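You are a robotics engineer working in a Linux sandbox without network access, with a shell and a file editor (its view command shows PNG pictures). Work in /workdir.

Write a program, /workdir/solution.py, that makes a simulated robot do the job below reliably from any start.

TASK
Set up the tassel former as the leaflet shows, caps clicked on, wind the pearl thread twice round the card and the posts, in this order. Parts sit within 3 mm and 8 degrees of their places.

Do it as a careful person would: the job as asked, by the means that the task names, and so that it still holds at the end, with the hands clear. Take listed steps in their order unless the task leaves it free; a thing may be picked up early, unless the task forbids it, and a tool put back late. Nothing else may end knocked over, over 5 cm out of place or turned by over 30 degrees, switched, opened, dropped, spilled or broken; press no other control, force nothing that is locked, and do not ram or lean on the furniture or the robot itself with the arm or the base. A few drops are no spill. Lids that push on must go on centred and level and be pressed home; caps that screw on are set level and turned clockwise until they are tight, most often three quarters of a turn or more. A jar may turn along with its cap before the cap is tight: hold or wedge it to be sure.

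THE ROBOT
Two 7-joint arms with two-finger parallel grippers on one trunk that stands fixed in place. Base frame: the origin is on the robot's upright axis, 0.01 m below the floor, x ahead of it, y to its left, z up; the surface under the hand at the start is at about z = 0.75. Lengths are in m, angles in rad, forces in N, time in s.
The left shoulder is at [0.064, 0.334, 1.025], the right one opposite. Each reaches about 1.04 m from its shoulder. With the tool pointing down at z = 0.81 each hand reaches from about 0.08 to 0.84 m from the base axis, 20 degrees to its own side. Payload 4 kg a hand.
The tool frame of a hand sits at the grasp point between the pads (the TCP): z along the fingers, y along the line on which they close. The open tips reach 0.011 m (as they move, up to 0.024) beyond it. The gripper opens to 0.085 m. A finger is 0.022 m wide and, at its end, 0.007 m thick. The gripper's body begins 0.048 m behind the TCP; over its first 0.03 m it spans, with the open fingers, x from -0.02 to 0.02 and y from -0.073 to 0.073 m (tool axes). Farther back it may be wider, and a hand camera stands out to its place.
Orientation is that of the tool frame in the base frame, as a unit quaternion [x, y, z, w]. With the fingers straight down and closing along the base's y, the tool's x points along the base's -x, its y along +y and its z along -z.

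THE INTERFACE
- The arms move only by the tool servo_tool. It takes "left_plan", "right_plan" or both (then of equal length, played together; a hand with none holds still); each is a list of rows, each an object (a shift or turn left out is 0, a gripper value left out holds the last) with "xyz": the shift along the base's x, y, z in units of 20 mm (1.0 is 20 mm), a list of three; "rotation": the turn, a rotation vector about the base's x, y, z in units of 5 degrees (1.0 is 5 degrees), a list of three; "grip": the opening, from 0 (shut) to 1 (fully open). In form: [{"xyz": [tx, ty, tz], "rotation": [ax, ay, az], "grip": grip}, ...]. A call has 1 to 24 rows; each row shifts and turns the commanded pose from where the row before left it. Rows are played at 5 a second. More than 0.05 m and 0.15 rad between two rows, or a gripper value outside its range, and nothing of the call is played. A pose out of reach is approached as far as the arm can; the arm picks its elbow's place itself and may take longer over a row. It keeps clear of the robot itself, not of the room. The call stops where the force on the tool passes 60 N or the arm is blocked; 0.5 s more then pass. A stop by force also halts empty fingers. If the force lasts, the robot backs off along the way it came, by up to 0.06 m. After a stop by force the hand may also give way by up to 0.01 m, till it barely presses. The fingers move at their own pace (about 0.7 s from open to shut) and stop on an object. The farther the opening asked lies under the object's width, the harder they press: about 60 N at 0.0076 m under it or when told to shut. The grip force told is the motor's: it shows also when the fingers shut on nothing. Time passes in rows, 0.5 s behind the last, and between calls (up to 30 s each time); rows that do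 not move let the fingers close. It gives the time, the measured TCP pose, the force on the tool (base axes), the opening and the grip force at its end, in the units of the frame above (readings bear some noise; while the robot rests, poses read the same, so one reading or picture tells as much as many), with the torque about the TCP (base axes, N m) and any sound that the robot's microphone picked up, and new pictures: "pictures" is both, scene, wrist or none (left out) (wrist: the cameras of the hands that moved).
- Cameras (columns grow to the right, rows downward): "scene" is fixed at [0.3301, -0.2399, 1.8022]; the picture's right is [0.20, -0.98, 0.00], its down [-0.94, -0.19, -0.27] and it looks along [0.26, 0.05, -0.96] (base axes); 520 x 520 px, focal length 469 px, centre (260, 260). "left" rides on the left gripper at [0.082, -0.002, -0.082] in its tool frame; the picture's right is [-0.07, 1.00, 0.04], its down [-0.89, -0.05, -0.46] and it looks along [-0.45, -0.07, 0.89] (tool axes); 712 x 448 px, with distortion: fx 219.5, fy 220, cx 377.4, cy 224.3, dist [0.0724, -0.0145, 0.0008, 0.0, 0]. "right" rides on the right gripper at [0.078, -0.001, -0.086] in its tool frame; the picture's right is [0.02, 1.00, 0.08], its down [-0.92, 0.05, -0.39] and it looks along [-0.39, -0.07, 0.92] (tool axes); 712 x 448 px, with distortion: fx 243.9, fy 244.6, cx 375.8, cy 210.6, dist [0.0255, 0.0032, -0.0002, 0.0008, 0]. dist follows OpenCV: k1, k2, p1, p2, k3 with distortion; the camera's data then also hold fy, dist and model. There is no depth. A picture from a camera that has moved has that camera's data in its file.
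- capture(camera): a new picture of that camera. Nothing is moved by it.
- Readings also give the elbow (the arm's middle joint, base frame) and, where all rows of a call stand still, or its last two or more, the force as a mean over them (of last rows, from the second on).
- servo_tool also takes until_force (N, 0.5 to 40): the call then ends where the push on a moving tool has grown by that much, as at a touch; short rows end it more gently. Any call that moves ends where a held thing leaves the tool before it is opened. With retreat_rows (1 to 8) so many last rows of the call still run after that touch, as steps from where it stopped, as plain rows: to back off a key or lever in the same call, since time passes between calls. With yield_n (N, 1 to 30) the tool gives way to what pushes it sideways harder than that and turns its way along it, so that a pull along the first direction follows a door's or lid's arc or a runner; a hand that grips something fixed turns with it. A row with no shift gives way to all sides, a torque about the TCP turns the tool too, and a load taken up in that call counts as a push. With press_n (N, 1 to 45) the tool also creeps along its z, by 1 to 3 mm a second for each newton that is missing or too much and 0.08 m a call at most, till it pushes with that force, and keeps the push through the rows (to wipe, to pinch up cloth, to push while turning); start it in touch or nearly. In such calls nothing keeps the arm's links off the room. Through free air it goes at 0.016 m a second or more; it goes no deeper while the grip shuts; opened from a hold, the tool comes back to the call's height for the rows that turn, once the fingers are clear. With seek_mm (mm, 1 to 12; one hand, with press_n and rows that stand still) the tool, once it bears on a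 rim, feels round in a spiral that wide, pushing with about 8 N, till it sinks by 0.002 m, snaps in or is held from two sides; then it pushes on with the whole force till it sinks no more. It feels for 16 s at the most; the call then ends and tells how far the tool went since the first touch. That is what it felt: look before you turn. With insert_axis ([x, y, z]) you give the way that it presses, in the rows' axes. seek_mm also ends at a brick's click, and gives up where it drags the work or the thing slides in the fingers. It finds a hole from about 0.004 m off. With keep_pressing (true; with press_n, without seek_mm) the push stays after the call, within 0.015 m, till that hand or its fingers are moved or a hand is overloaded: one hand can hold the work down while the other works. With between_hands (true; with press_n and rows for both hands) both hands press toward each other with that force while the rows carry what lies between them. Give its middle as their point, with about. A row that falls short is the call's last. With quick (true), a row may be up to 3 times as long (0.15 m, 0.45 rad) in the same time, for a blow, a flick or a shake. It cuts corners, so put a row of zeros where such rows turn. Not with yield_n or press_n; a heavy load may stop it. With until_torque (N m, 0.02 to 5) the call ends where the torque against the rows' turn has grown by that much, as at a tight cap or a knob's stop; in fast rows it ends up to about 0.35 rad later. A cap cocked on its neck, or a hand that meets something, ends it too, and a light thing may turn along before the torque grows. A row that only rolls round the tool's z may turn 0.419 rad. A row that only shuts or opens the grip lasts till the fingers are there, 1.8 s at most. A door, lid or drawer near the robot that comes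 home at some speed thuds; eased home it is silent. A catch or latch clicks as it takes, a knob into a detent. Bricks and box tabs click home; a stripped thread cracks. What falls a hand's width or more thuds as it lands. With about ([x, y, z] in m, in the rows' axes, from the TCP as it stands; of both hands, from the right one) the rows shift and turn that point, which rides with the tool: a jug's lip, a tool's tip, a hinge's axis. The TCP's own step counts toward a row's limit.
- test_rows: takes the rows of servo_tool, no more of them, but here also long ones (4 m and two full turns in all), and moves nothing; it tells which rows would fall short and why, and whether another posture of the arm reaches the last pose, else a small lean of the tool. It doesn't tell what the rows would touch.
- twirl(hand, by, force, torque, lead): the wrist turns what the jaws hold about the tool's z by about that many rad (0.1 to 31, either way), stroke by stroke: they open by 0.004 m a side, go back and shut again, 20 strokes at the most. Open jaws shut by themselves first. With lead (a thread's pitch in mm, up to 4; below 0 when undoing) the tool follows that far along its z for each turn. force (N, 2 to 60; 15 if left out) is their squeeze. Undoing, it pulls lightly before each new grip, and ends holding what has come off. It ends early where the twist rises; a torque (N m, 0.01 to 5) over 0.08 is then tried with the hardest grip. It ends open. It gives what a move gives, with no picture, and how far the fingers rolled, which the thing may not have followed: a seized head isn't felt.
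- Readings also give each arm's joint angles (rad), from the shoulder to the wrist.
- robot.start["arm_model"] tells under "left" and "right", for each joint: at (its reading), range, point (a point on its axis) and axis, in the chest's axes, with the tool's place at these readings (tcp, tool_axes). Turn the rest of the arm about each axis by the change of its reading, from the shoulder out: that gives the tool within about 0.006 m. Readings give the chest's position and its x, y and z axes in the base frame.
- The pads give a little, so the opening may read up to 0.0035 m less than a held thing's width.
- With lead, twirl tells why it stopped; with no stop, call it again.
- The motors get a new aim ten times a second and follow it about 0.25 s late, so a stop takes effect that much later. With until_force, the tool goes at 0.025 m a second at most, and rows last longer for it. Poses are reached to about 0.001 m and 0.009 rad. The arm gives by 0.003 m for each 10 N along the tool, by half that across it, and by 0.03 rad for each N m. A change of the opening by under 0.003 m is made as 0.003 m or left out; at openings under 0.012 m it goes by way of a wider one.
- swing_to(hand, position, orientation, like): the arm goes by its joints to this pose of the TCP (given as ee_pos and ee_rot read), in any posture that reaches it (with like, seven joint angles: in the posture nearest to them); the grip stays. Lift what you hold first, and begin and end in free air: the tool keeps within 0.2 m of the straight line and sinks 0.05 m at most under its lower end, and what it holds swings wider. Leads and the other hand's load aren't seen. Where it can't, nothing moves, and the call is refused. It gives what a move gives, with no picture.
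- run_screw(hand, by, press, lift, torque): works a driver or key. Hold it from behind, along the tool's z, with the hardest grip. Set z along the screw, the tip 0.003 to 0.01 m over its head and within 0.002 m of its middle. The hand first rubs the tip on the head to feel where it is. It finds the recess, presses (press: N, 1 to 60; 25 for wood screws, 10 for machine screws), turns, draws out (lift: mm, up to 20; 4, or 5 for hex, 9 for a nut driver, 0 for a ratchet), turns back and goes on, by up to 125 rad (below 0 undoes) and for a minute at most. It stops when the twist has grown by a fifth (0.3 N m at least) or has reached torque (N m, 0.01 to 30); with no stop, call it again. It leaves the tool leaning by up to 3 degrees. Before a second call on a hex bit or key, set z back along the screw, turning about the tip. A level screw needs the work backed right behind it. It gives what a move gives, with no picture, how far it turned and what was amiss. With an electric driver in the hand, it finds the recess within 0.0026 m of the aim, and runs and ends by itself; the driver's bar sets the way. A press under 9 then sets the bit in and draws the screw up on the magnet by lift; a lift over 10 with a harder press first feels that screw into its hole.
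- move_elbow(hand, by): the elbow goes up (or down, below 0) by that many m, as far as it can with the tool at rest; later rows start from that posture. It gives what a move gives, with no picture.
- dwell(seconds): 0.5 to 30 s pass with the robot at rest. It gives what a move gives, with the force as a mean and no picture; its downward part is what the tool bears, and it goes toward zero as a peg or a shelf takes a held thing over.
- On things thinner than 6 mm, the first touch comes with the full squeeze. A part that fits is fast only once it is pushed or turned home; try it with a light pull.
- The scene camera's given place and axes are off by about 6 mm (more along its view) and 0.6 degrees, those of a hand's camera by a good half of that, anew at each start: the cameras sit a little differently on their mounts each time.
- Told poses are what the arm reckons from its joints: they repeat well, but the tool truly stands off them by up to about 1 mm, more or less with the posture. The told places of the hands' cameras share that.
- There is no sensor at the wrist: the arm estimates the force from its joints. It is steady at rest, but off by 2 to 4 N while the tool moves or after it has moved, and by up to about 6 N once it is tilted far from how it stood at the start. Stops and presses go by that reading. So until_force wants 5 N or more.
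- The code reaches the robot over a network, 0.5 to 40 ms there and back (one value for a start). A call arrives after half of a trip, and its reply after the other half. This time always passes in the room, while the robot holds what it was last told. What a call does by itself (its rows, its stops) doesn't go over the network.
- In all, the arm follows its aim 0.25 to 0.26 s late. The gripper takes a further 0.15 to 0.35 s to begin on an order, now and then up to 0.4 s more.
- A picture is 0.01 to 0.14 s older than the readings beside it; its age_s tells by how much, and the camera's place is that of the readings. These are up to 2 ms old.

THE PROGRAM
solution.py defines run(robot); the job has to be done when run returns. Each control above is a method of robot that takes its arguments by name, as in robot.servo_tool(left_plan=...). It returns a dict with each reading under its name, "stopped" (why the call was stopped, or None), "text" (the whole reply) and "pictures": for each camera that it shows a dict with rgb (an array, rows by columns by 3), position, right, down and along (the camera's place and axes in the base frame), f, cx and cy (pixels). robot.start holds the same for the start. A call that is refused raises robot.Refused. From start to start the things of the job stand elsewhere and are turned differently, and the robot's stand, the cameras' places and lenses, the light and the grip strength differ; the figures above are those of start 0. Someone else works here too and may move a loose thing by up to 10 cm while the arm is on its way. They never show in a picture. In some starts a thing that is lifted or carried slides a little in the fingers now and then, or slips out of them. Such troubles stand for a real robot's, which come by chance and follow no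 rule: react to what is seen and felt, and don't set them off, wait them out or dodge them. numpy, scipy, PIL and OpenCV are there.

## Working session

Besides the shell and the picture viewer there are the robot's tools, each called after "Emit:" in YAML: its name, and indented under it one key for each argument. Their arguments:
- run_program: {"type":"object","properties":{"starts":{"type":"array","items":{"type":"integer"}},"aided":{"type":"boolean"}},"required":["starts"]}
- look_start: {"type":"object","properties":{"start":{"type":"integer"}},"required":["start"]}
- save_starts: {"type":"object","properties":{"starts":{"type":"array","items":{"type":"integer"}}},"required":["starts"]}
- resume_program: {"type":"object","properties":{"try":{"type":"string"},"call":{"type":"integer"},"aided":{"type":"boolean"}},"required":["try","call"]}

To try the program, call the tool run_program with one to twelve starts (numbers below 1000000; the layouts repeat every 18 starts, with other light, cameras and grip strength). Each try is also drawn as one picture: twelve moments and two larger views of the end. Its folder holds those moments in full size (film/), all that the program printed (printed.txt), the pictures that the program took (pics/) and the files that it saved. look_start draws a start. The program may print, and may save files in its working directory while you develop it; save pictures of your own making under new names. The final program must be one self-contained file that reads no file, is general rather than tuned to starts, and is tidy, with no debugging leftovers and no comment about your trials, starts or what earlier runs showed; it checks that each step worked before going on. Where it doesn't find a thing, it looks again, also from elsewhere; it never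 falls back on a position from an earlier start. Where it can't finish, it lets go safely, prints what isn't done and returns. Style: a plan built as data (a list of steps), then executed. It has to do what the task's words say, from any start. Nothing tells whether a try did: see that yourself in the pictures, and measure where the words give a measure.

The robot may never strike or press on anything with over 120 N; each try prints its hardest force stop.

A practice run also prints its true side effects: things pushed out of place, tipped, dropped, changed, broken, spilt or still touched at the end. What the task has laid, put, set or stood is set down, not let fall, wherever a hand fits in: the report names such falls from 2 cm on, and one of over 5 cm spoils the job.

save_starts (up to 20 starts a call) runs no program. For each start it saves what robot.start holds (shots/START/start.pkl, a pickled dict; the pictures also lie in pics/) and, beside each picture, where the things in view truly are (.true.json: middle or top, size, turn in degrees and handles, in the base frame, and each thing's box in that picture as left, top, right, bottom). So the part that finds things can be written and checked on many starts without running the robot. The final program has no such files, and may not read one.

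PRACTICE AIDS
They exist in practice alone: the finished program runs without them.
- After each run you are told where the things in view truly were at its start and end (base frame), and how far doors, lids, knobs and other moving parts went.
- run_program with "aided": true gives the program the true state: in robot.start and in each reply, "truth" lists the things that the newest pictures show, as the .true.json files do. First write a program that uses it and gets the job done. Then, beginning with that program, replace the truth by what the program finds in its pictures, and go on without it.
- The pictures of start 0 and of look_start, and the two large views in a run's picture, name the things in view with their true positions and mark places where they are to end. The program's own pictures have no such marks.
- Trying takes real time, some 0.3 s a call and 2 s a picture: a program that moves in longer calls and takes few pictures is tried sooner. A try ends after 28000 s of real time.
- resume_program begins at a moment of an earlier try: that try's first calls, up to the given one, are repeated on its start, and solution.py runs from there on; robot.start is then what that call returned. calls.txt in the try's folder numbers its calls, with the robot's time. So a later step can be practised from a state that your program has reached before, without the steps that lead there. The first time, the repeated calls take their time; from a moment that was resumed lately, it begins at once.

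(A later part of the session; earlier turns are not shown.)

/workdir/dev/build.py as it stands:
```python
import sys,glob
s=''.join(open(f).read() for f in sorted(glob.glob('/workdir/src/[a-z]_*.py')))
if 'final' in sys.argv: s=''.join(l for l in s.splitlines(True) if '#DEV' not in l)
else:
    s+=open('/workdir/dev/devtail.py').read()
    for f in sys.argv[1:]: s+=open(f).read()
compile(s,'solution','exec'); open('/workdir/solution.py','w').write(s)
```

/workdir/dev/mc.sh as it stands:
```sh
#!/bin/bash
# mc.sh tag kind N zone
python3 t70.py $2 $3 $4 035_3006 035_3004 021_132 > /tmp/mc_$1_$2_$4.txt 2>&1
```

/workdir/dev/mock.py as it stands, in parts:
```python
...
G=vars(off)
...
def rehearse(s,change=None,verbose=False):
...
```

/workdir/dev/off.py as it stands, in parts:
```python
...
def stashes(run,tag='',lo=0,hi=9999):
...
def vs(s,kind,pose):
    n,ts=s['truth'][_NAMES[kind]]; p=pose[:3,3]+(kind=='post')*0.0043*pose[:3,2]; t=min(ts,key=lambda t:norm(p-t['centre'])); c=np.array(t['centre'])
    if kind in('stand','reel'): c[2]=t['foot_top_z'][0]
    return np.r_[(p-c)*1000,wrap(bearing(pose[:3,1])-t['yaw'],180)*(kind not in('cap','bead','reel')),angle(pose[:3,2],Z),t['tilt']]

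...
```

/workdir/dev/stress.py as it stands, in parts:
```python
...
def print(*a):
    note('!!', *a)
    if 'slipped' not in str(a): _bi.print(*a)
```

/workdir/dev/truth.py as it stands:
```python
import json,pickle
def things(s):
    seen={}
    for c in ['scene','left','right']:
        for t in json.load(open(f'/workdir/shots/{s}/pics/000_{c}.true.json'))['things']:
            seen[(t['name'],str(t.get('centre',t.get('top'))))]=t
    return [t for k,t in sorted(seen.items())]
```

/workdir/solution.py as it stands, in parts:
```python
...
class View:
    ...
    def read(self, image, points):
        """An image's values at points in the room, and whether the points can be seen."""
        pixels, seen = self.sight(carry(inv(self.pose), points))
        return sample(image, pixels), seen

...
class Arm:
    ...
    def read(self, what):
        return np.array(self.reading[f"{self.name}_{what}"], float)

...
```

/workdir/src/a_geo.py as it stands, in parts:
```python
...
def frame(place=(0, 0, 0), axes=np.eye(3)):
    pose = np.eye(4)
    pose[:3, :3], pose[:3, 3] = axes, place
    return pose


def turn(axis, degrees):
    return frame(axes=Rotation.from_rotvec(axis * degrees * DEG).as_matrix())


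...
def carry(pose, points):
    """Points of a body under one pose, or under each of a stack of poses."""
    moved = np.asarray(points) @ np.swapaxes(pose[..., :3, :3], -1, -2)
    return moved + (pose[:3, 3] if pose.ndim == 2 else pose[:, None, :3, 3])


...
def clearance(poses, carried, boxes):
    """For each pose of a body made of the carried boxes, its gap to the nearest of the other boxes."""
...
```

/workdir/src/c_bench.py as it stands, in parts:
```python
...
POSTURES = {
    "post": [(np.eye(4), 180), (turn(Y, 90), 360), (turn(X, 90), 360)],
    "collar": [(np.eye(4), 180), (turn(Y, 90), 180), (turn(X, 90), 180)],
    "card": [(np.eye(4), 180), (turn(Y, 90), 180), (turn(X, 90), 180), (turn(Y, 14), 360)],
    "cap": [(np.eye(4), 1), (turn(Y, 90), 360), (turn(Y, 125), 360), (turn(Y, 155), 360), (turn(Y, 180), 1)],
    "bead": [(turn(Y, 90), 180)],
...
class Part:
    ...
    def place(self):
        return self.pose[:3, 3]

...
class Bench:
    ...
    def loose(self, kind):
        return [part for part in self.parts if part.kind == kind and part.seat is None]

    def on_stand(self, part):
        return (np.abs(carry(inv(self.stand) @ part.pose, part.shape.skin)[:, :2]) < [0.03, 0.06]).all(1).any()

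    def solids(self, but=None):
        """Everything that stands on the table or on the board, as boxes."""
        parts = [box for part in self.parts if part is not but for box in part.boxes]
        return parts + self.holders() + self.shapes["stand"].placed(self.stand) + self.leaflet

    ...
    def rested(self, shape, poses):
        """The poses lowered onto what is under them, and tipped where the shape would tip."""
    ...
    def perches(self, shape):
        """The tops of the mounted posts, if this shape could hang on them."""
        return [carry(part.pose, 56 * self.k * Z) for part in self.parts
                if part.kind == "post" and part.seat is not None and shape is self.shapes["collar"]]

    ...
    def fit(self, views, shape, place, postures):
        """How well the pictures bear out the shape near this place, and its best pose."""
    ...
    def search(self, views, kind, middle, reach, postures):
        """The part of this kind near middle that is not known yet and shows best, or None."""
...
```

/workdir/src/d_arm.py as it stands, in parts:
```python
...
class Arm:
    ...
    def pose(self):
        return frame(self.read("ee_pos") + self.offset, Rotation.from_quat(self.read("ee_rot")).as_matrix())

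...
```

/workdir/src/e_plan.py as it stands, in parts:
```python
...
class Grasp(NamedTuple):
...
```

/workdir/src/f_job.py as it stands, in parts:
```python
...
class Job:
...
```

View /workdir/v/a.png

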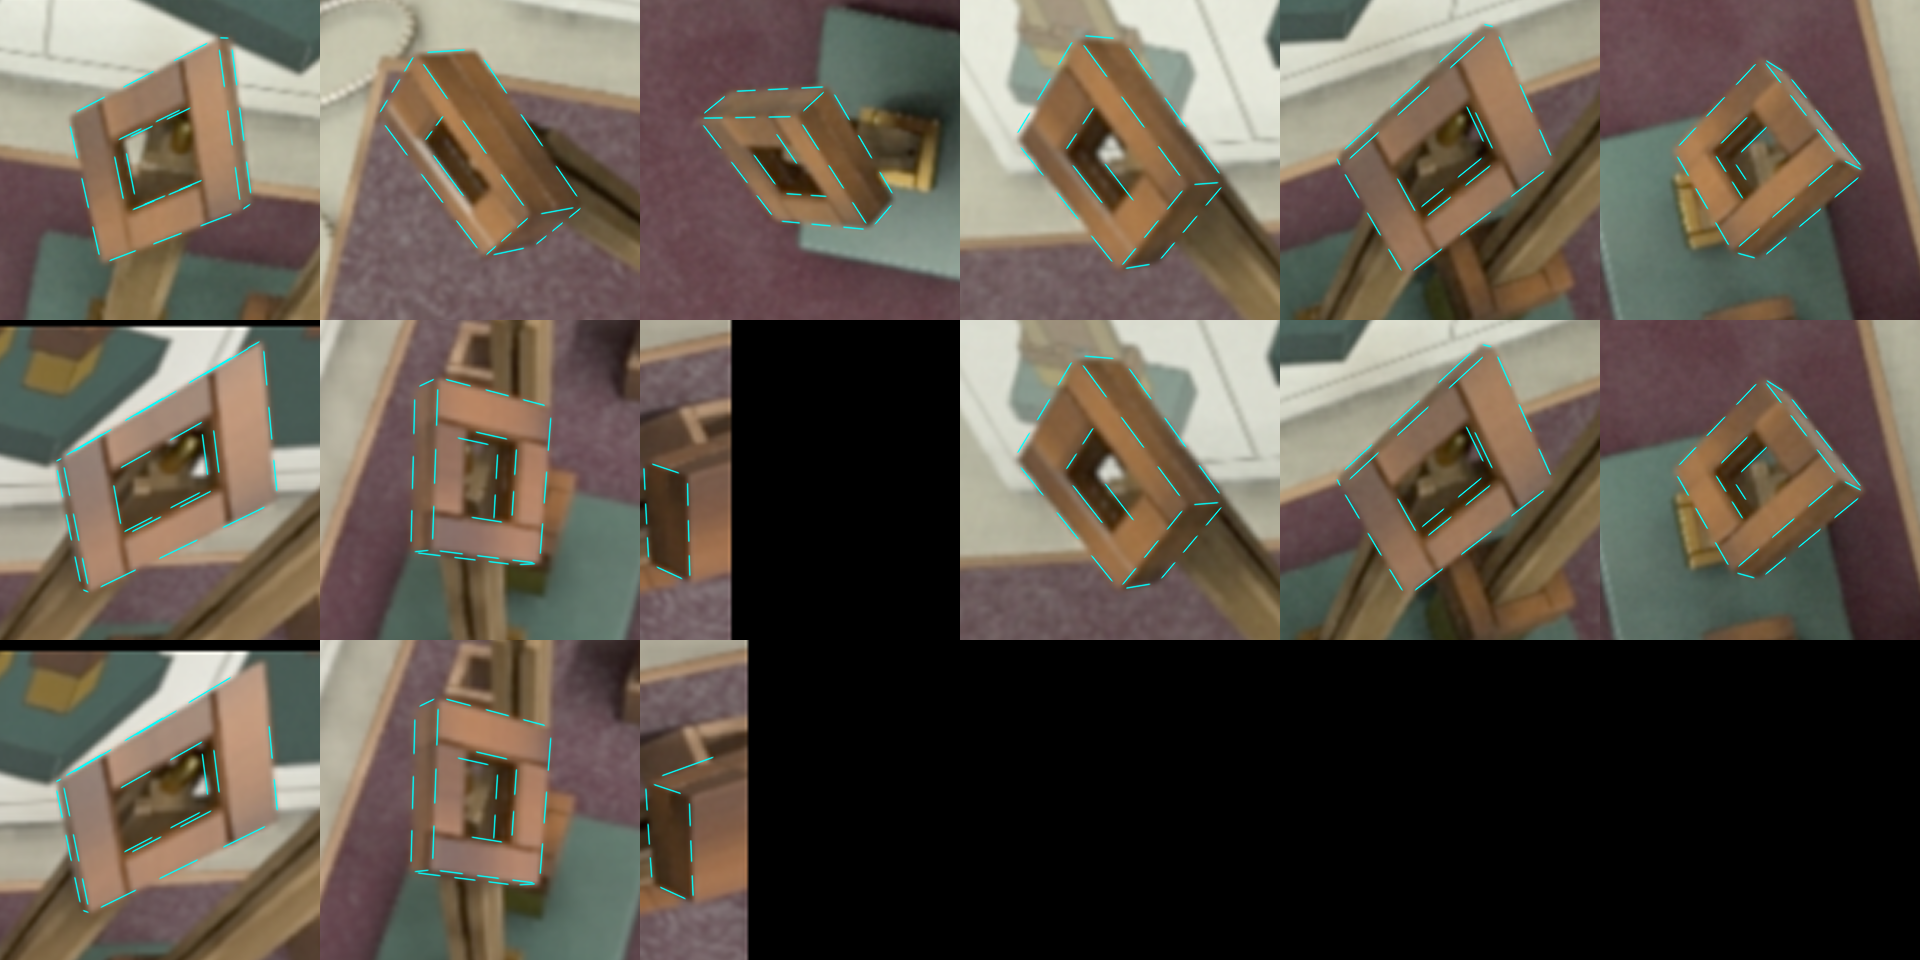

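```bash
cd /workdir/dev && cat > t95.py <<'EOF'
from off import *
for run in sys.argv[2:]:
  for s,job,V,part in list(stashes(run,'hunt '+sys.argv[1]))[:5]:
    b=job.bench; t0=time.time(); kind=s['tag'].split()[1]
    p=b.search(V,kind,s['more']['middle'],s['more']['reach'],POSTURES[kind]); last=np.array(b.last[:6])
    print(run,s['n'],last,p and (round(p.merit,2),vs(s,kind,p.pose),b.on_stand(p)),np.array([b.fit(V,b.shapes[kind],t,POSTURES[kind][:1])[0] for t in b.perches(b.shapes[kind])]),round(time.time()-t0),flush=True)
EOF
(timeout 570 python3 t95.py collar 039_201 039_202 039_205 039_206 039_207 > /tmp/o1.txt 2>&1 &  timeout 570 python3 t95.py post 039_206 039_204 039_201 > /tmp/o2.txt 2>&1; wait); cat /tmp/o1.txt /tmp/o2.txt
```

```text
039_201 239 [0.89 0.85 0.34 0.25 0.23 0.21] (np.float64(0.89), array([-0.12, -0.02,  0.77,  0.24,  0.5 ,  0.  ]), np.False_) [0. 0.] 9
039_201 284 [0.74 0.69 0.29 0.27 0.27 0.26] (np.float64(0.74), array([-0.07,  0.56, -0.4 , -0.48,  0.6 ,  0.  ]), np.False_) [-0.04 -0.04] 20
039_201 310 [0.76 0.74 0.23 0.22 0.16 0.15] (np.float64(0.76), array([-0.42,  0.83, -0.14, -0.47,  0.66,  0.  ]), np.False_) [-0.03 -0.1 ] 10
039_202 172 [0.64 0.6  0.61 0.5  0.25 0.19] (np.float64(0.64), array([ -0.18,  -0.16,   0.58,   0.27,   2.43, 180.  ]), np.False_) [-0.19 -0.21] 11
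039_202 210 [0.66 0.6  0.33 0.32 0.18 0.17] (np.float64(0.66), array([ 1.02,  0.27, -0.96,  0.21,  0.07,  0.  ]), np.False_) [-0.07 -0.15] 17
039_202 235 [0.72 0.71 0.26 0.24 0.15 0.15] (np.float64(0.72), array([ 0.05, -0.4 ,  0.04, -0.62,  0.79,  0.  ]), np.False_) [-0.17 -0.18] 11
039_205 222 [0.93 0.77 0.16 0.16 0.13 0.12] (np.float64(0.93), array([-0.24, -0.87, -0.76,  0.08,  1.41,  0.  ]), np.False_) [0.   0.02] 7
039_205 248 [0.79 0.77 0.35 0.29 0.19 0.17] (np.float64(0.79), array([-0.85,  0.2 , -1.11, -0.05,  0.76,  0.  ]), np.False_) [-0.09 -0.09] 10
039_206 355 [0.62 0.44 0.15 0.13 0.11 0.1 ] (np.float64(0.62), array([ -0.23,  -0.14,  -1.37,  -0.33,  39.29, 140.  ]), np.False_) [-0.09 -0.1 ] 12
039_206 399 [0.68 0.63 0.23 0.22 0.14 0.1 ] (np.float64(0.68), array([ -0.41,  -1.18,  -0.75,  -0.43,   0.43, 180.  ]), np.False_) [-0.14 -0.19] 13
039_207 232 [0.75 0.61 0.36 0.33 0.14 0.11] (np.float64(0.75), array([-0.02, -0.19, -1.09, -0.12,  0.44,  0.  ]), np.False_) [-0.08 -0.11] 13
039_207 259 [0.74 0.6  0.21 0.2  0.14 0.14] (np.float64(0.74), array([-0.37,  0.02, -1.14, -0.56,  0.99,  0.  ]), np.False_) [-0.15 -0.23] 13
039_206 256 [ 0.26  0.37  0.18  0.13 -0.04 -0.06] (np.float64(0.37), array([ 11.15,  -0.97,  -5.96,   0.47, 112.99, 113.  ]), np.False_) [] 5
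039_206 279 [ 0.06 -0.11 -0.08 -0.   -0.11 -0.12] None [] 6
039_204 126 [ 0.82  0.58  0.5   0.32 -0.03 -0.03] (np.float64(0.82), array([ 1.09,  0.79,  0.37, -0.11, 90.56, 90.  ]), np.False_) [] 5
039_204 187 [0.44 0.35 0.21 0.28 0.2  0.14] (np.float64(0.44), array([ 1.11,  2.74, -7.09, -7.94, 77.14, 75.  ]), np.True_) [] 12
039_204 237 [1.09 1.02 0.57 0.14 0.05 0.03] (np.float64(1.09), array([  0.47,   0.32,  -0.22, -72.83,  90.23,  90.  ]), np.False_) [] 7
039_204 311 [ 0.72  0.74  0.52  0.15 -0.07 -0.11] (np.float64(0.72), array([  0.16,   1.3 ,  -0.62, -36.32,  90.79,  90.  ]), np.False_) [] 2
039_201 85 [ 0.78  0.56  0.36 -0.02 -0.09 -0.11] (np.float64(0.78), array([  3.04,   9.93,  -2.91,  -0.74,  76.69, 105.  ]), np.False_) [] 2
039_201 111 [0.78 0.75 0.42 0.14 0.07 0.02] (np.float64(0.78), array([-0.09,  1.08,  0.54,  0.03, 82.11, 81.  ]), np.True_) [] 2
```

```bash
cd /workdir/dev && cat > t96.py <<'EOF'
# mock runs in which every post, collar and cap first falls to a random place
from mock import *
import mock
_fetch=Job.fetch; _spot=G['plan_to_spot']
def fetch(job,kind,plan):
    b=job.bench; fresh=[p for p in b.loose(kind) if not getattr(p,'fell',0)]
    if kind in('post','collar','cap') and len(fresh)==len(b.loose(kind)):
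        part=fresh[0]; part.fell=1
        for _ in range(500):
            loc=np.r_[rng.uniform(-200,160),rng.uniform(-300,200),0]
            be=rng.uniform(0,360); tilt=rng.choice(dict(cap=[0,96,96,160,180],collar=[90,0,0]).get(kind,[90]))
            part.pose=b.rested(part.shape,(frame(carry(b.board,loc*b.k))@turn(Z,be)@turn(Y,tilt)@turn(Z,90*(rng.random()<.3)))[None])[0]
            sol=[x for x in b.solids(part) if (x[0][2,3]+x[1][2]>carry(part.pose,part.shape.skin)[:,2].min()+0.004)]+b.leaflet
            if clearance(part.pose[None],part.shape.boxes,sol)[0]>0 and part.place[2]<b.board[2,3]+0.03: break
        n=job.right.robot.n
        try: return _fetch(job,kind,lambda p:plan(p) if p is part else Grasp(99,*[None]*6))
        except Trouble as t: print('  ->',kind,loc[:2].round(),round(be),tilt); raise
        finally: print(kind[:2],job.right.robot.n-n,end=' ')
    return _fetch(job,kind,plan)
Job.fetch=fetch
for s in sys.argv[1:]:
    rng=np.random.default_rng(int(s)); rehearse(int(s)%18)
EOF
(timeout 575 python3 t96.py 0 1 2 3 4 5 6 7 8 > /tmp/o1.txt 2>&1 &  timeout 575 python3 t96.py 9 10 11 12 13 14 15 16 17 > /tmp/o2.txt 2>&1; wait); cat /tmp/o1.txt /tmp/o2.txt | cut -c1-250
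```

```text
po 8 po 40 co 7 co 10 ca 50 ca 49 The former is set up and the thread is wound twice round it.
0 calls 359 elbows 53 rows 3559 low elbow 0.94 near 0.16 [] dq [0.2  0.2  0.22] 34
po 8 po 8 co 7 co 22 ca 40 ca 49 The former is set up and the thread is wound twice round it.
1 calls 316 elbows 36 rows 3278 low elbow 0.94 near 0.16 [] dq [0.18 0.18 0.19] 34
po 8 po 11 co 7 co 6 ca 13 ca 21 The former is set up and the thread is wound twice round it.
2 calls 244 elbows 29 rows 2395 low elbow 1.00 near 0.17 [] dq [0.18 0.18 0.19] 23
po 9 po 29 co 6 co 8 ca 9 ca 29 The former is set up and the thread is wound twice round it.
3 calls 270 elbows 29 rows 2751 low elbow 0.91 near 0.19 [] dq [0.19 0.2  0.2 ] 25
po 41 po 38 co 9 co 6 ca 41 ca 19 The former is set up and the thread is wound twice round it.
4 calls 316 elbows 29 rows 3059 low elbow 0.91 near 0.19 [] dq [0.18 0.18 0.19] 38
po 7 po 27 co 6 co 8 ca 41 ca 25 The former is set up and the thread is wound twice round it.
5 calls 277 elbows 19 rows 2952 low elbow 0.95 near 0.17 [] dq [0.18 0.18 0.18] 31
po 7 po 7 co 6 co 7 ca 33 ca 24 The former is set up and the thread is wound twice round it.
6 calls 247 elbows 15 rows 2603 low elbow 1.07 near 0.17 [] dq [0.19 0.19 0.21] 25
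po 7 po 7 co 16 co 10 ca 36 ca 21 The former is set up and the thread is wound twice round it.
7 calls 274 elbows 25 rows 2697 low elbow 0.99 near 0.20 [] dq [0.18 0.18 0.19] 29
po 9 po 20 co 10 co 26   -> cap [13.  2.] 233 0
ca 3 cap clicked on the right post: the fingers cannot get at the cap
The former is set up and the thread is wound twice round it.
8 calls 248 elbows 27 rows 2573 low elbow 0.91 near 0.16 [] dq [0.18 0.19 0.2 ] 37
po 26 po 11 co 8 co 7 ca 9 ca 27 The former is set up and the thread is wound twice round it.
9 calls 274 elbows 35 rows 2837 low elbow 1.01 near 0.16 [] dq [0.19 0.23 0.23] 25
po 6 po 9 co 8 co 10 ca 46 ca 39 The former is set up and the thread is wound twice round it.
10 calls 297 elbows 29 rows 3114 low elbow 0.95 near 0.18 [] dq [0.19 0.19 0.2 ] 35
po 11 po 8 co 19 co 8 ca 41 ca 45 The former is set up and the thread is wound twice round it.
11 calls 304 elbows 31 rows 3015 low elbow 0.94 near 0.19 [] dq [0.17 0.17 0.17] 31
po 7 po 8 co 9 co 23 ca 53 ca 38 The former is set up and the thread is wound twice round it.
12 calls 315 elbows 27 rows 3249 low elbow 0.94 near 0.17 [] dq [0.16 0.17 0.2 ] 35
po 27 po 9 co 6 co 7 ca 27 ca 44 The former is set up and the thread is wound twice round it.
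13 calls 295 elbows 34 rows 2990 low elbow 0.97 near 0.17 [] dq [0.19 0.19 0.2 ] 30
po 23 po 7 co 8 co 25 ca 29 ca 8 The former is set up and the thread is wound twice round it.
14 calls 268 elbows 30 rows 2835 low elbow 0.93 near 0.17 [] dq [0.18 0.19 0.19] 34
po 7 po 7 co 6 co 8 ca 41 ca 39 The former is set up and the thread is wound twice round it.
15 calls 268 elbows 26 rows 2722 low elbow 0.97 near 0.17 [] dq [0.17 0.18 0.19] 28
po 8 po 21 co 9 co 7 ca 9 ca 42 The former is set up and the thread is wound twice round it.
16 calls 270 elbows 26 rows 2798 low elbow 1.03 near 0.17 [] dq [0.2  0.21 0.22] 29
po 20 po 25 co 6 co 23 ca 62 ca 39 The former is set up and the thread is wound twice round it.
17 calls 352 elbows 40 rows 3644 low elbow 0.91 near 0.15 [] dq [0.2  0.21 0.21] 33
```

```bash
cd /workdir/dev && (timeout 575 python3 t96.py $(seq 18 35) > /tmp/o1.txt 2>&1 &  timeout 575 python3 t96.py $(seq 36 53) > /tmp/o2.txt 2>&1; wait); cat /tmp/o1.txt /tmp/o2.txt | grep -v "^[0-9]* calls.*\[\] dq" | sed 's/\(\(po\|co\|ca\) [0-9]* \)*//' | sort | uniq -c | cut -c1-250
```

```text
      1   -> cap [ 43. -21.] 182 96
     25 The former is set up and the thread is wound twice round it.
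      1 cap clicked on the right post: the fingers cannot get at the cap
```

```bash
cd /workdir/dev && (timeout 575 ./mc.sh n cap 20 stand &  (timeout 280 ./mc.sh n collar 12 stand; timeout 280 ./mc.sh n cap 12 holders); wait); tail -n 20 /tmp/mc_n_*.txt | cut -c1-400
```

```text
==> /tmp/mc_n_cap_holders.txt <==
035_3006 [ 0.62 -0.25] 38s r9-r4-r1 r10-r4-r1 P8@-86-r9-r4-r1 l10-r5-r1 P5@169-r5-r1 l10-l4-r1 P3@-176-P8@-86-r5-r1 r9-r4-r1 r9-r4-r1 P22@94-r5-r1 
  BAD []
035_3004 [ 0.63 -0.14] 51s r9-r4-r1 r10-l5-r1 r11-r4-r1 r10-r4-r1 P7@-90-r10-r4-r1 r10-l5-r1 r11-r4-r1 r10-r4-r1 
  BAD []
021_132 [ 0.69 -0.15] 55s r10-l5-r1 P10@-121-r5-r1 r10-l5-r1 P7@-91-r7-r1 r10-l5-r1 l10-r4-r1 P12@-91-r6-r1 r9-r4-r1 
  BAD []
cap holders plain/push/fail [28, 8, 0]

==> /tmp/mc_n_cap_stand.txt <==
035_3006 [ 0.62 -0.25] 78s l9-r5-r1 r10-l4-r1 r12-r4-r1 r12-r4-r1 r11-r5-r1 r10-r4-r1 r10-r4-r1 l10-r5-r1 r9-r4-r1 r11-r4-r1 l10-r5-r1 r9-r4-r1 r11-r4-r1 l10-r5-r1 
  BAD []
035_3004 [ 0.63 -0.14] 83s r11-r4-r1 P6@-135-l5-r1 l11-r5-r1 r10-l5-r1 l11-r5-r1 r12-r4-r1 r10-l4-r1 P6@-150-l5-r1 
  BAD [([19, 6, 235, 180], 'X', [29, 31, 22]), ([23, 7, 87, 0], 'X', [33, 32, 23])]
021_132 [ 0.69 -0.15] 146s P12@104-r5-r1 l11-r5-r1 P4@119-l4-r1 P12@89-l5-r1 r10-r5-r1 P12@104-l5-r1 l9-r5-r1 P8@134-r5-r1 r10-l5-r1 P9@104-l5-r1 l9-r5-r1 l10-r5-r1 l9-r5-r1 P14@104-l9-r5-r1 l9-r5-r1 l10-r5-r1 
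  BAD [([36, 26, 204, 180], 'X', [60, 25, 22])]
cap stand plain/push/fail [48, 9, 3]

==> /tmp/mc_n_collar_stand.txt <==
035_3006 [ 0.62 -0.25] 28s  
  BAD [([-19, 3, 240, 89], 'X', [3, 0, 31])]
035_3004 [ 0.63 -0.14] 15s  
  BAD []
021_132 [ 0.69 -0.15] 47s P6@-31-r4-l2 P6@-31-r3-r1 P10@74-r9-r3 
  BAD []
collar stand plain/push/fail [28, 7, 1]
```

```bash
cd /workdir/dev && python3 build.py stress.py && python3 -c "import ast;ast.parse(open('/workdir/solution.py').read())"; awk 'length>120 && !/#DEV/' ../src/*.py
```

```text
(no output)
```

Emit:
run_program:
  starts: [208,209,210,211,212,213,214,215]
  aided: true

```text
start 208: the program ran to its end; ended at 1097 s after 478 calls; force stops 0; side effects: none; picture: runs/040_start208/film.png
truly, at the start (base frame, m): grooved post middle [0.674, -0.28, 0.818], turned 87.0 degrees; post collar middle [0.514, -0.087, 0.765], turned 91.0 degrees; grooved post middle [0.651, -0.337, 0.818], turned 85.0 degrees; post collar middle [0.532, -0.202, 0.765], turned 154.0 degrees; laminate former card middle [0.601, -0.309, 0.798], turned -93.0 degrees; red post cap middle [0.493, -0.262, 0.768], turned 125.0 degrees; red post cap middle [0.516, -0.411, 0.758], turned -171.0 degrees; pearl thread middle [0.733, 0.293, 0.755]; card top [0.624, -0.099, 0.835], turned 73.0 degrees; winding stand middle [0.615, -0.127, 0.777], turned -107.0 degrees; maroon winding board middle [0.613, -0.145, 0.763], turned -93.0 degrees; reel holder middle [0.811, 0.197, 0.772], turned -107.0 degrees; teal end bead middle [0.703, 0.358, 0.759], turned 114.0 degrees; brass bush middle [0.745, 0.063, 1.407], turned -93.0 degrees; brass bush middle [0.742, 0.008, 1.407], turned -93.0 degrees
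truly, at the end (base frame, m): grooved post middle [0.623, -0.099, 0.833], turned 73.0 degrees; post collar middle [0.607, -0.155, 0.8], turned 73.0 degrees; grooved post middle [0.607, -0.154, 0.834], turned 73.0 degrees; post collar middle [0.624, -0.099, 0.8], turned -107.0 degrees; laminate former card middle [0.615, -0.126, 0.845], turned -107.0 degrees; red post cap middle [0.623, -0.099, 0.893], turned -161.0 degrees; red post cap middle [0.607, -0.153, 0.894], turned -87.0 degrees; pearl thread middle [0.658, -0.008, 0.784]; card top [0.624, -0.099, 0.835], turned 73.0 degrees; pink kurti middle [0.603, -0.678, 0.781], its own corners (two of the hem, then the upper outer ends) [[0.603, -0.599, 0.751], [0.607, -0.672, 0.751], [0.502, -0.722, 0.75], [0.683, -0.628, 0.75]], the middle of its top edge [0.575, -0.761, 0.754], 20% lying open; teal end bead middle [0.583, -0.227, 0.766], turned 165.0 degrees; maroon winding board middle [0.613, -0.145, 0.763], turned -93.0 degrees; winding stand middle [0.615, -0.127, 0.777], turned -107.0 degrees
The former is set up and the thread is wound twice round it.

start 209: the program ran to its end; ended at 1264 s after 540 calls; force stops 0; side effects: none; picture: runs/040_start209/film.png
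truly, at the start (base frame, m): grooved post middle [0.755, -0.217, 0.799], turned 95.0 degrees; post collar middle [0.595, 0.005, 0.748], turned -7.0 degrees; grooved post middle [0.751, -0.302, 0.799], turned 89.0 degrees; post collar middle [0.55, -0.1, 0.738], turned 159.0 degrees; laminate former card middle [0.682, -0.27, 0.78], turned -91.0 degrees; red post cap middle [0.599, -0.303, 0.751], turned 81.0 degrees; red post cap middle [0.711, -0.399, 0.741], turned 48.0 degrees; pearl thread middle [0.745, 0.311, 0.738]; card top [0.701, -0.078, 0.816], turned 103.0 degrees; winding stand middle [0.708, -0.105, 0.759], turned -77.0 degrees; maroon winding board middle [0.689, -0.111, 0.746], turned -91.0 degrees
truly, at the end (base frame, m): grooved post middle [0.715, -0.132, 0.815], turned 103.0 degrees; post collar middle [0.714, -0.133, 0.782], turned -77.0 degrees; grooved post middle [0.702, -0.078, 0.815], turned 103.0 degrees; post collar middle [0.702, -0.078, 0.782], turned 103.0 degrees; laminate former card middle [0.708, -0.105, 0.826], turned -77.0 degrees; red post cap middle [0.714, -0.131, 0.873], turned 90.0 degrees; red post cap middle [0.702, -0.078, 0.873], turned 7.0 degrees; pearl thread middle [0.732, 0.011, 0.767]; card top [0.702, -0.078, 0.816], turned 103.0 degrees; pink kurti middle [0.695, -0.644, 0.764], its own corners (two of the hem, then the upper outer ends) [[0.693, -0.565, 0.734], [0.699, -0.637, 0.734], [0.596, -0.691, 0.734], [0.774, -0.591, 0.734]], the middle of its top edge [0.671, -0.728, 0.738], 20% lying open; teal end bead middle [0.673, -0.205, 0.75], turned 103.0 degrees
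cap clicked on the left post: there is no free way for the left hand
cap clicked on the left post: there is no free way for the left hand
The former is set up and the thread is wound twice round it.

start 210: the program ran to its end; ended at 529 s after 200 calls; force stops 0; side effects: none; picture: runs/040_start210/film.png
truly, at the start (base frame, m): grooved post middle [0.767, -0.304, 0.806], turned 84.0 degrees; post collar middle [0.663, 0.121, 0.743], turned -15.0 degrees; grooved post middle [0.761, -0.368, 0.806], turned 84.0 degrees; post collar middle [0.621, -0.155, 0.753], turned -46.0 degrees; laminate former card middle [0.693, -0.329, 0.786], turned -96.0 degrees; red post cap middle [0.751, -0.425, 0.746], turned 146.0 degrees; red post cap middle [0.618, -0.325, 0.756], turned -117.0 degrees; pearl thread middle [0.927, 0.275, 0.74]; card top [0.719, -0.158, 0.823], turned 86.0 degrees; maroon winding board middle [0.713, -0.165, 0.751], turned -96.0 degrees; winding stand middle [0.717, -0.187, 0.764], turned -94.0 degrees
truly, at the end (base frame, m): grooved post middle [0.714, -0.216, 0.822], turned 86.0 degrees; post collar middle [0.663, 0.121, 0.743], turned -15.0 degrees; grooved post middle [0.838, -0.313, 0.771], turned 100.0 degrees; post collar middle [0.621, -0.155, 0.753], turned -46.0 degrees; laminate former card middle [0.693, -0.329, 0.786], turned -96.0 degrees; red post cap middle [0.751, -0.425, 0.746], turned 146.0 degrees; red post cap middle [0.618, -0.325, 0.756], turned -117.0 degrees; pearl thread middle [0.927, 0.275, 0.74]; card top [0.719, -0.158, 0.823], turned 86.0 degrees; pink kurti middle [0.677, -0.698, 0.769], its own corners (two of the hem, then the upper outer ends) [[0.68, -0.618, 0.738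], [0.681, -0.691, 0.738], [0.574, -0.736, 0.738], [0.759, -0.651, 0.738]], the middle of its top edge [0.645, -0.779, 0.742], 20% lying open; winding stand middle [0.717, -0.187, 0.764], turned -94.0 degrees
left post in its socket: the post is not where it was
left post in its socket: the post is not where it was
left post in its socket: the post is not where it was
left post in its socket: the post is not where it was
left post in its socket: the post is not where it was
Not done: left post in its socket; collar on the right post; collar on the left post; card in the grooves; cap clicked on the right post; cap clicked on the left post; thread wound twice round the finished former

start 211: the program ran to its end; ended at 1056 s after 438 calls; force stops 0; side effects: none; picture: runs/040_start211/film.png
truly, at the start (base frame, m): grooved post middle [0.76, -0.289, 0.816], turned 92.0 degrees; post collar middle [0.549, -0.053, 0.758], turned 48.0 degrees; grooved post middle [0.738, -0.36, 0.816], turned 93.0 degrees; post collar middle [0.59, -0.201, 0.762], turned 51.0 degrees; laminate former card middle [0.689, -0.324, 0.796], turned -88.0 degrees; red post cap middle [0.663, -0.268, 0.765], turned -108.0 degrees; red post cap middle [0.562, -0.308, 0.756], turned -57.0 degrees; pearl thread middle [0.813, 0.227, 0.751]; card top [0.672, -0.117, 0.833], turned 99.0 degrees; teal end bead middle [0.663, 0.279, 0.756], turned 108.0 degrees; winding stand middle [0.677, -0.146, 0.774], turned -81.0 degrees; maroon winding board middle [0.688, -0.16, 0.76], turned -88.0 degrees
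truly, at the end (base frame, m): grooved post middle [0.672, -0.118, 0.831], turned -81.0 degrees; post collar middle [0.672, -0.118, 0.798], turned -81.0 degrees; grooved post middle [0.682, -0.174, 0.831], turned 99.0 degrees; post collar middle [0.681, -0.175, 0.798], turned 99.0 degrees; laminate former card middle [0.676, -0.146, 0.842], turned -81.0 degrees; red post cap middle [0.682, -0.174, 0.891], turned -3.0 degrees; red post cap middle [0.672, -0.119, 0.891], turned -160.0 degrees; pearl thread middle [0.74, -0.05, 0.78]; card top [0.672, -0.117, 0.833], turned 99.0 degrees; teal end bead middle [0.654, -0.25, 0.764], turned 0.0 degrees; pink kurti middle [0.724, -0.692, 0.779], its own corners (two of the hem, then the upper outer ends) [[0.717, -0.613, 0.748], [0.727, -0.685, 0.748], [0.627, -0.744, 0.748], [0.799, -0.635, 0.748]], the middle of its top edge [0.703, -0.777, 0.752], 20% lying open; winding stand middle [0.677, -0.146, 0.774], turned -81.0 degrees; maroon winding board middle [0.688, -0.16, 0.76], turned -88.0 degrees
The former is set up and the thread is wound twice round it.

start 212: the program ran to its end; ended at 1254 s after 512 calls; force stops 0; side effects: none; picture: runs/040_start212/film.png
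truly, at the start (base frame, m): grooved post middle [0.681, -0.345, 0.809], turned 92.0 degrees; post collar middle [0.565, -0.015, 0.758], turned -175.0 degrees; grooved post middle [0.694, -0.412, 0.809], turned 84.0 degrees; post collar middle [0.581, 0.072, 0.748], turned -63.0 degrees; laminate former card middle [0.628, -0.374, 0.79], turned -96.0 degrees; red post cap middle [0.531, -0.463, 0.751], turned 135.0 degrees; red post cap middle [0.505, -0.153, 0.751], turned 145.0 degrees; pearl thread middle [0.786, 0.216, 0.748]; card top [0.668, -0.176, 0.826], turned 90.0 degrees; pink kurti middle [0.61, -0.749, 0.774], its own corners (two of the hem, then the upper outer ends) [[0.614, -0.669, 0.744], [0.614, -0.742, 0.744], [0.507, -0.787, 0.744], [0.692, -0.702, 0.744]], the middle of its top edge [0.578, -0.829, 0.747], 20% lying open; teal end bead middle [0.627, 0.147, 0.751], turned -163.0 degrees; maroon winding board middle [0.649, -0.216, 0.756], turned -96.0 degrees; winding stand middle [0.668, -0.204, 0.769], turned -90.0 degrees; former leaflet middle [0.891, -0.257, 0.875], turned -100.0 degrees
truly, at the end (base frame, m): grooved post middle [0.668, -0.232, 0.824], turned 90.0 degrees; post collar middle [0.669, -0.177, 0.792], turned 90.0 degrees; grooved post middle [0.668, -0.177, 0.824], turned 90.0 degrees; post collar middle [0.668, -0.232, 0.792], turned -91.0 degrees; laminate former card middle [0.668, -0.205, 0.835], turned -90.0 degrees; red post cap middle [0.668, -0.232, 0.882], turned 103.0 degrees; red post cap middle [0.668, -0.177, 0.882], turned 95.0 degrees; pearl thread middle [0.74, -0.085, 0.776]; card top [0.668, -0.176, 0.826], turned 90.0 degrees; teal end bead middle [0.638, -0.298, 0.759], turned -101.0 degrees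; pink kurti middle [0.61, -0.749, 0.774], its own corners (two of the hem, then the upper outer ends) [[0.614, -0.669, 0.744], [0.614, -0.742, 0.744], [0.507, -0.787, 0.744], [0.692, -0.702, 0.744]], the middle of its top edge [0.578, -0.829, 0.747], 20% lying open; maroon winding board middle [0.649, -0.216, 0.756], turned -96.0 degrees; winding stand middle [0.668, -0.204, 0.769], turned -90.0 degrees
The former is set up and the thread is wound twice round it.

start 213: the program ran to its end; ended at 1547 s after 656 calls; force stops 0; side effects: none; picture: runs/040_start213/film.png
truly, at the start (base frame, m): grooved post middle [0.707, -0.294, 0.797], turned 85.0 degrees; post collar middle [0.567, -0.184, 0.746], turned -21.0 degrees; grooved post middle [0.726, -0.365, 0.797], turned 83.0 degrees; post collar middle [0.596, -0.051, 0.746], turned 117.0 degrees; laminate former card middle [0.661, -0.328, 0.778], turned -97.0 degrees; red post cap middle [0.53, -0.336, 0.74], turned -169.0 degrees; red post cap middle [0.531, -0.266, 0.74], turned -168.0 degrees; pearl thread middle [0.78, 0.222, 0.736]; card top [0.701, -0.159, 0.814], turned 69.0 degrees; winding stand middle [0.691, -0.185, 0.758], turned -111.0 degrees; maroon winding board middle [0.682, -0.171, 0.744], turned -97.0 degrees; pink kurti middle [0.64, -0.703, 0.763], its own corners (two of the hem, then the upper outer ends) [[0.645, -0.624, 0.733], [0.645, -0.697, 0.733], [0.537, -0.741, 0.732], [0.723, -0.657, 0.732]], the middle of its top edge [0.608, -0.784, 0.736], 20% lying open; teal end bead middle [0.73, 0.334, 0.741], turned 78.0 degrees; former leaflet middle [0.926, -0.236, 0.864], turned -92.0 degrees; reel holder middle [0.884, 0.125, 0.754], turned -102.0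 degrees
truly, at the end (base frame, m): grooved post middle [0.701, -0.159, 0.812], turned 69.0 degrees; post collar middle [0.701, -0.16, 0.78], turned -111.0 degrees; grooved post middle [0.681, -0.211, 0.812], turned 69.0 degrees; post collar middle [0.681, -0.211, 0.78], turned 69.0 degrees; laminate former card middle [0.691, -0.185, 0.823], turned -110.0 degrees; red post cap middle [0.682, -0.21, 0.87], turned -98.0 degrees; red post cap middle [0.701, -0.159, 0.87], turned -50.0 degrees; pearl thread middle [0.729, -0.068, 0.766]; card top [0.701, -0.159, 0.814], turned 69.0 degrees; teal end bead middle [0.656, -0.269, 0.75], turned 103.0 degrees; pink kurti middle [0.64, -0.703, 0.763], its own corners (two of the hem, then the upper outer ends) [[0.645, -0.624, 0.733], [0.645, -0.697, 0.733], [0.537, -0.741, 0.732], [0.723, -0.657, 0.732]], the middle of its top edge [0.608, -0.784, 0.736], 20% lying open; winding stand middle [0.691, -0.185, 0.758], turned -111.0 degrees; maroon winding board middle [0.682, -0.171, 0.744], turned -97.0 degrees
The former is set up and the thread is wound twice round it.

start 214: the program ran to its end; ended at 832 s after 385 calls; force stops 0; side effects: fm board was pushed out of place; picture: runs/040_start214/film.png
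truly, at the start (base frame, m): grooved post middle [0.688, -0.286, 0.805], turned 90.0 degrees; post collar middle [0.638, 0.111, 0.745], turned 19.0 degrees; grooved post middle [0.668, -0.36, 0.805], turned 99.0 degrees; post collar middle [0.573, -0.012, 0.755], turned -80.0 degrees; laminate former card middle [0.619, -0.317, 0.786], turned -90.0 degrees; red post cap middle [0.529, -0.19, 0.757], turned 109.0 degrees; red post cap middle [0.549, -0.08, 0.757], turned 136.0 degrees; pearl thread middle [0.75, 0.294, 0.743]; card top [0.633, -0.108, 0.822], turned 86.0 degrees; maroon winding board middle [0.623, -0.16, 0.753], turned -90.0 degrees; winding stand middle [0.631, -0.136, 0.766], turned -94.0 degrees
truly, at the end (base frame, m): grooved post middle [0.508, -0.101, 0.791], turned 148.0 degrees; post collar middle [0.638, 0.113, 0.745], turned 19.0 degrees; grooved post middle [0.421, -0.186, 0.757], turned 149.0 degrees; post collar middle [0.523, 0.066, 0.755], turned -110.0 degrees; laminate former card middle [0.406, -0.22, 0.786], turned -120.0 degrees; red post cap middle [0.396, -0.067, 0.757], turned 78.0 degrees; red post cap middle [0.468, 0.019, 0.757], turned 106.0 degrees; pearl thread middle [0.75, 0.294, 0.743]; card top [0.513, -0.095, 0.822], turned 63.0 degrees; teal end bead middle [0.677, 0.366, 0.749], turned 47.0 degrees; pink kurti middle [0.637, -0.698, 0.771], its own corners (two of the hem, then the upper outer ends) [[0.631, -0.619, 0.741], [0.64, -0.691, 0.741], [0.539, -0.748, 0.741], [0.713, -0.643, 0.741]], the middle of its top edge [0.614, -0.783, 0.745], 20% lying open; winding stand middle [0.5, -0.119, 0.766], turned -117.0 degrees; maroon winding board middle [0.491, -0.087, 0.753], turned -120.0 degrees
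right post in its socket: the post does not go into its place
right post in its socket: the stand is not where it was
right post in its socket: the stand is not where it was
right post in its socket: the stand is not where it was
right post in its socket: the fingers met something on their way to the post
right post in its socket: the stand is not where it was
right post in its socket: the post is no longer under the hand
right post in its socket: the stand is not where it was
Not done: right post in its socket; left post in its socket; collar on the right post; collar on the left post; card in the grooves; cap clicked on the right post; cap clicked on the left post; thread wound twice round the finished former

start 215: the program ran to its end; ended at 1403 s after 580 calls; force stops 0; side effects: none; picture: runs/040_start215/film.png
truly, at the start (base frame, m): grooved post middle [0.773, -0.236, 0.801], turned 112.0 degrees; post collar middle [0.521, -0.017, 0.741], turned 61.0 degrees; grooved post middle [0.761, -0.316, 0.801], turned 96.0 degrees; post collar middle [0.539, -0.325, 0.741], turned -34.0 degrees; laminate former card middle [0.69, -0.294, 0.782], turned -84.0 degrees; red post cap middle [0.684, -0.417, 0.744], turned -123.0 degrees; red post cap middle [0.764, -0.382, 0.744], turned 176.0 degrees; pearl thread middle [0.777, 0.331, 0.739]; card top [0.661, -0.122, 0.817], turned 110.0 degrees; winding stand middle [0.67, -0.148, 0.761], turned -70.0 degrees; maroon winding board middle [0.677, -0.139, 0.748], turned -84.0 degrees
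truly, at the end (base frame, m): grooved post middle [0.681, -0.173, 0.815], turned 110.0 degrees; post collar middle [0.68, -0.173, 0.784], turned 110.0 degrees; grooved post middle [0.661, -0.122, 0.816], turned 110.0 degrees; post collar middle [0.662, -0.122, 0.784], turned 110.0 degrees; laminate former card middle [0.671, -0.148, 0.826], turned -70.0 degrees; red post cap middle [0.662, -0.123, 0.872], turned -165.0 degrees; red post cap middle [0.681, -0.173, 0.872], turned -151.0 degrees; pearl thread middle [0.73, -0.03, 0.767]; card top [0.661, -0.122, 0.817], turned 110.0 degrees; teal end bead middle [0.661, -0.246, 0.753], turned 82.0 degrees; pink kurti middle [0.715, -0.659, 0.767], its own corners (two of the hem, then the upper outer ends) [[0.706, -0.58, 0.737], [0.718, -0.652, 0.737], [0.62, -0.713, 0.737], [0.789, -0.6, 0.737]], the middle of its top edge [0.697, -0.744, 0.74], 20% lying open; winding stand middle [0.671, -0.148, 0.761], turned -70.0 degrees
The former is set up and the thread is wound twice round it.
```

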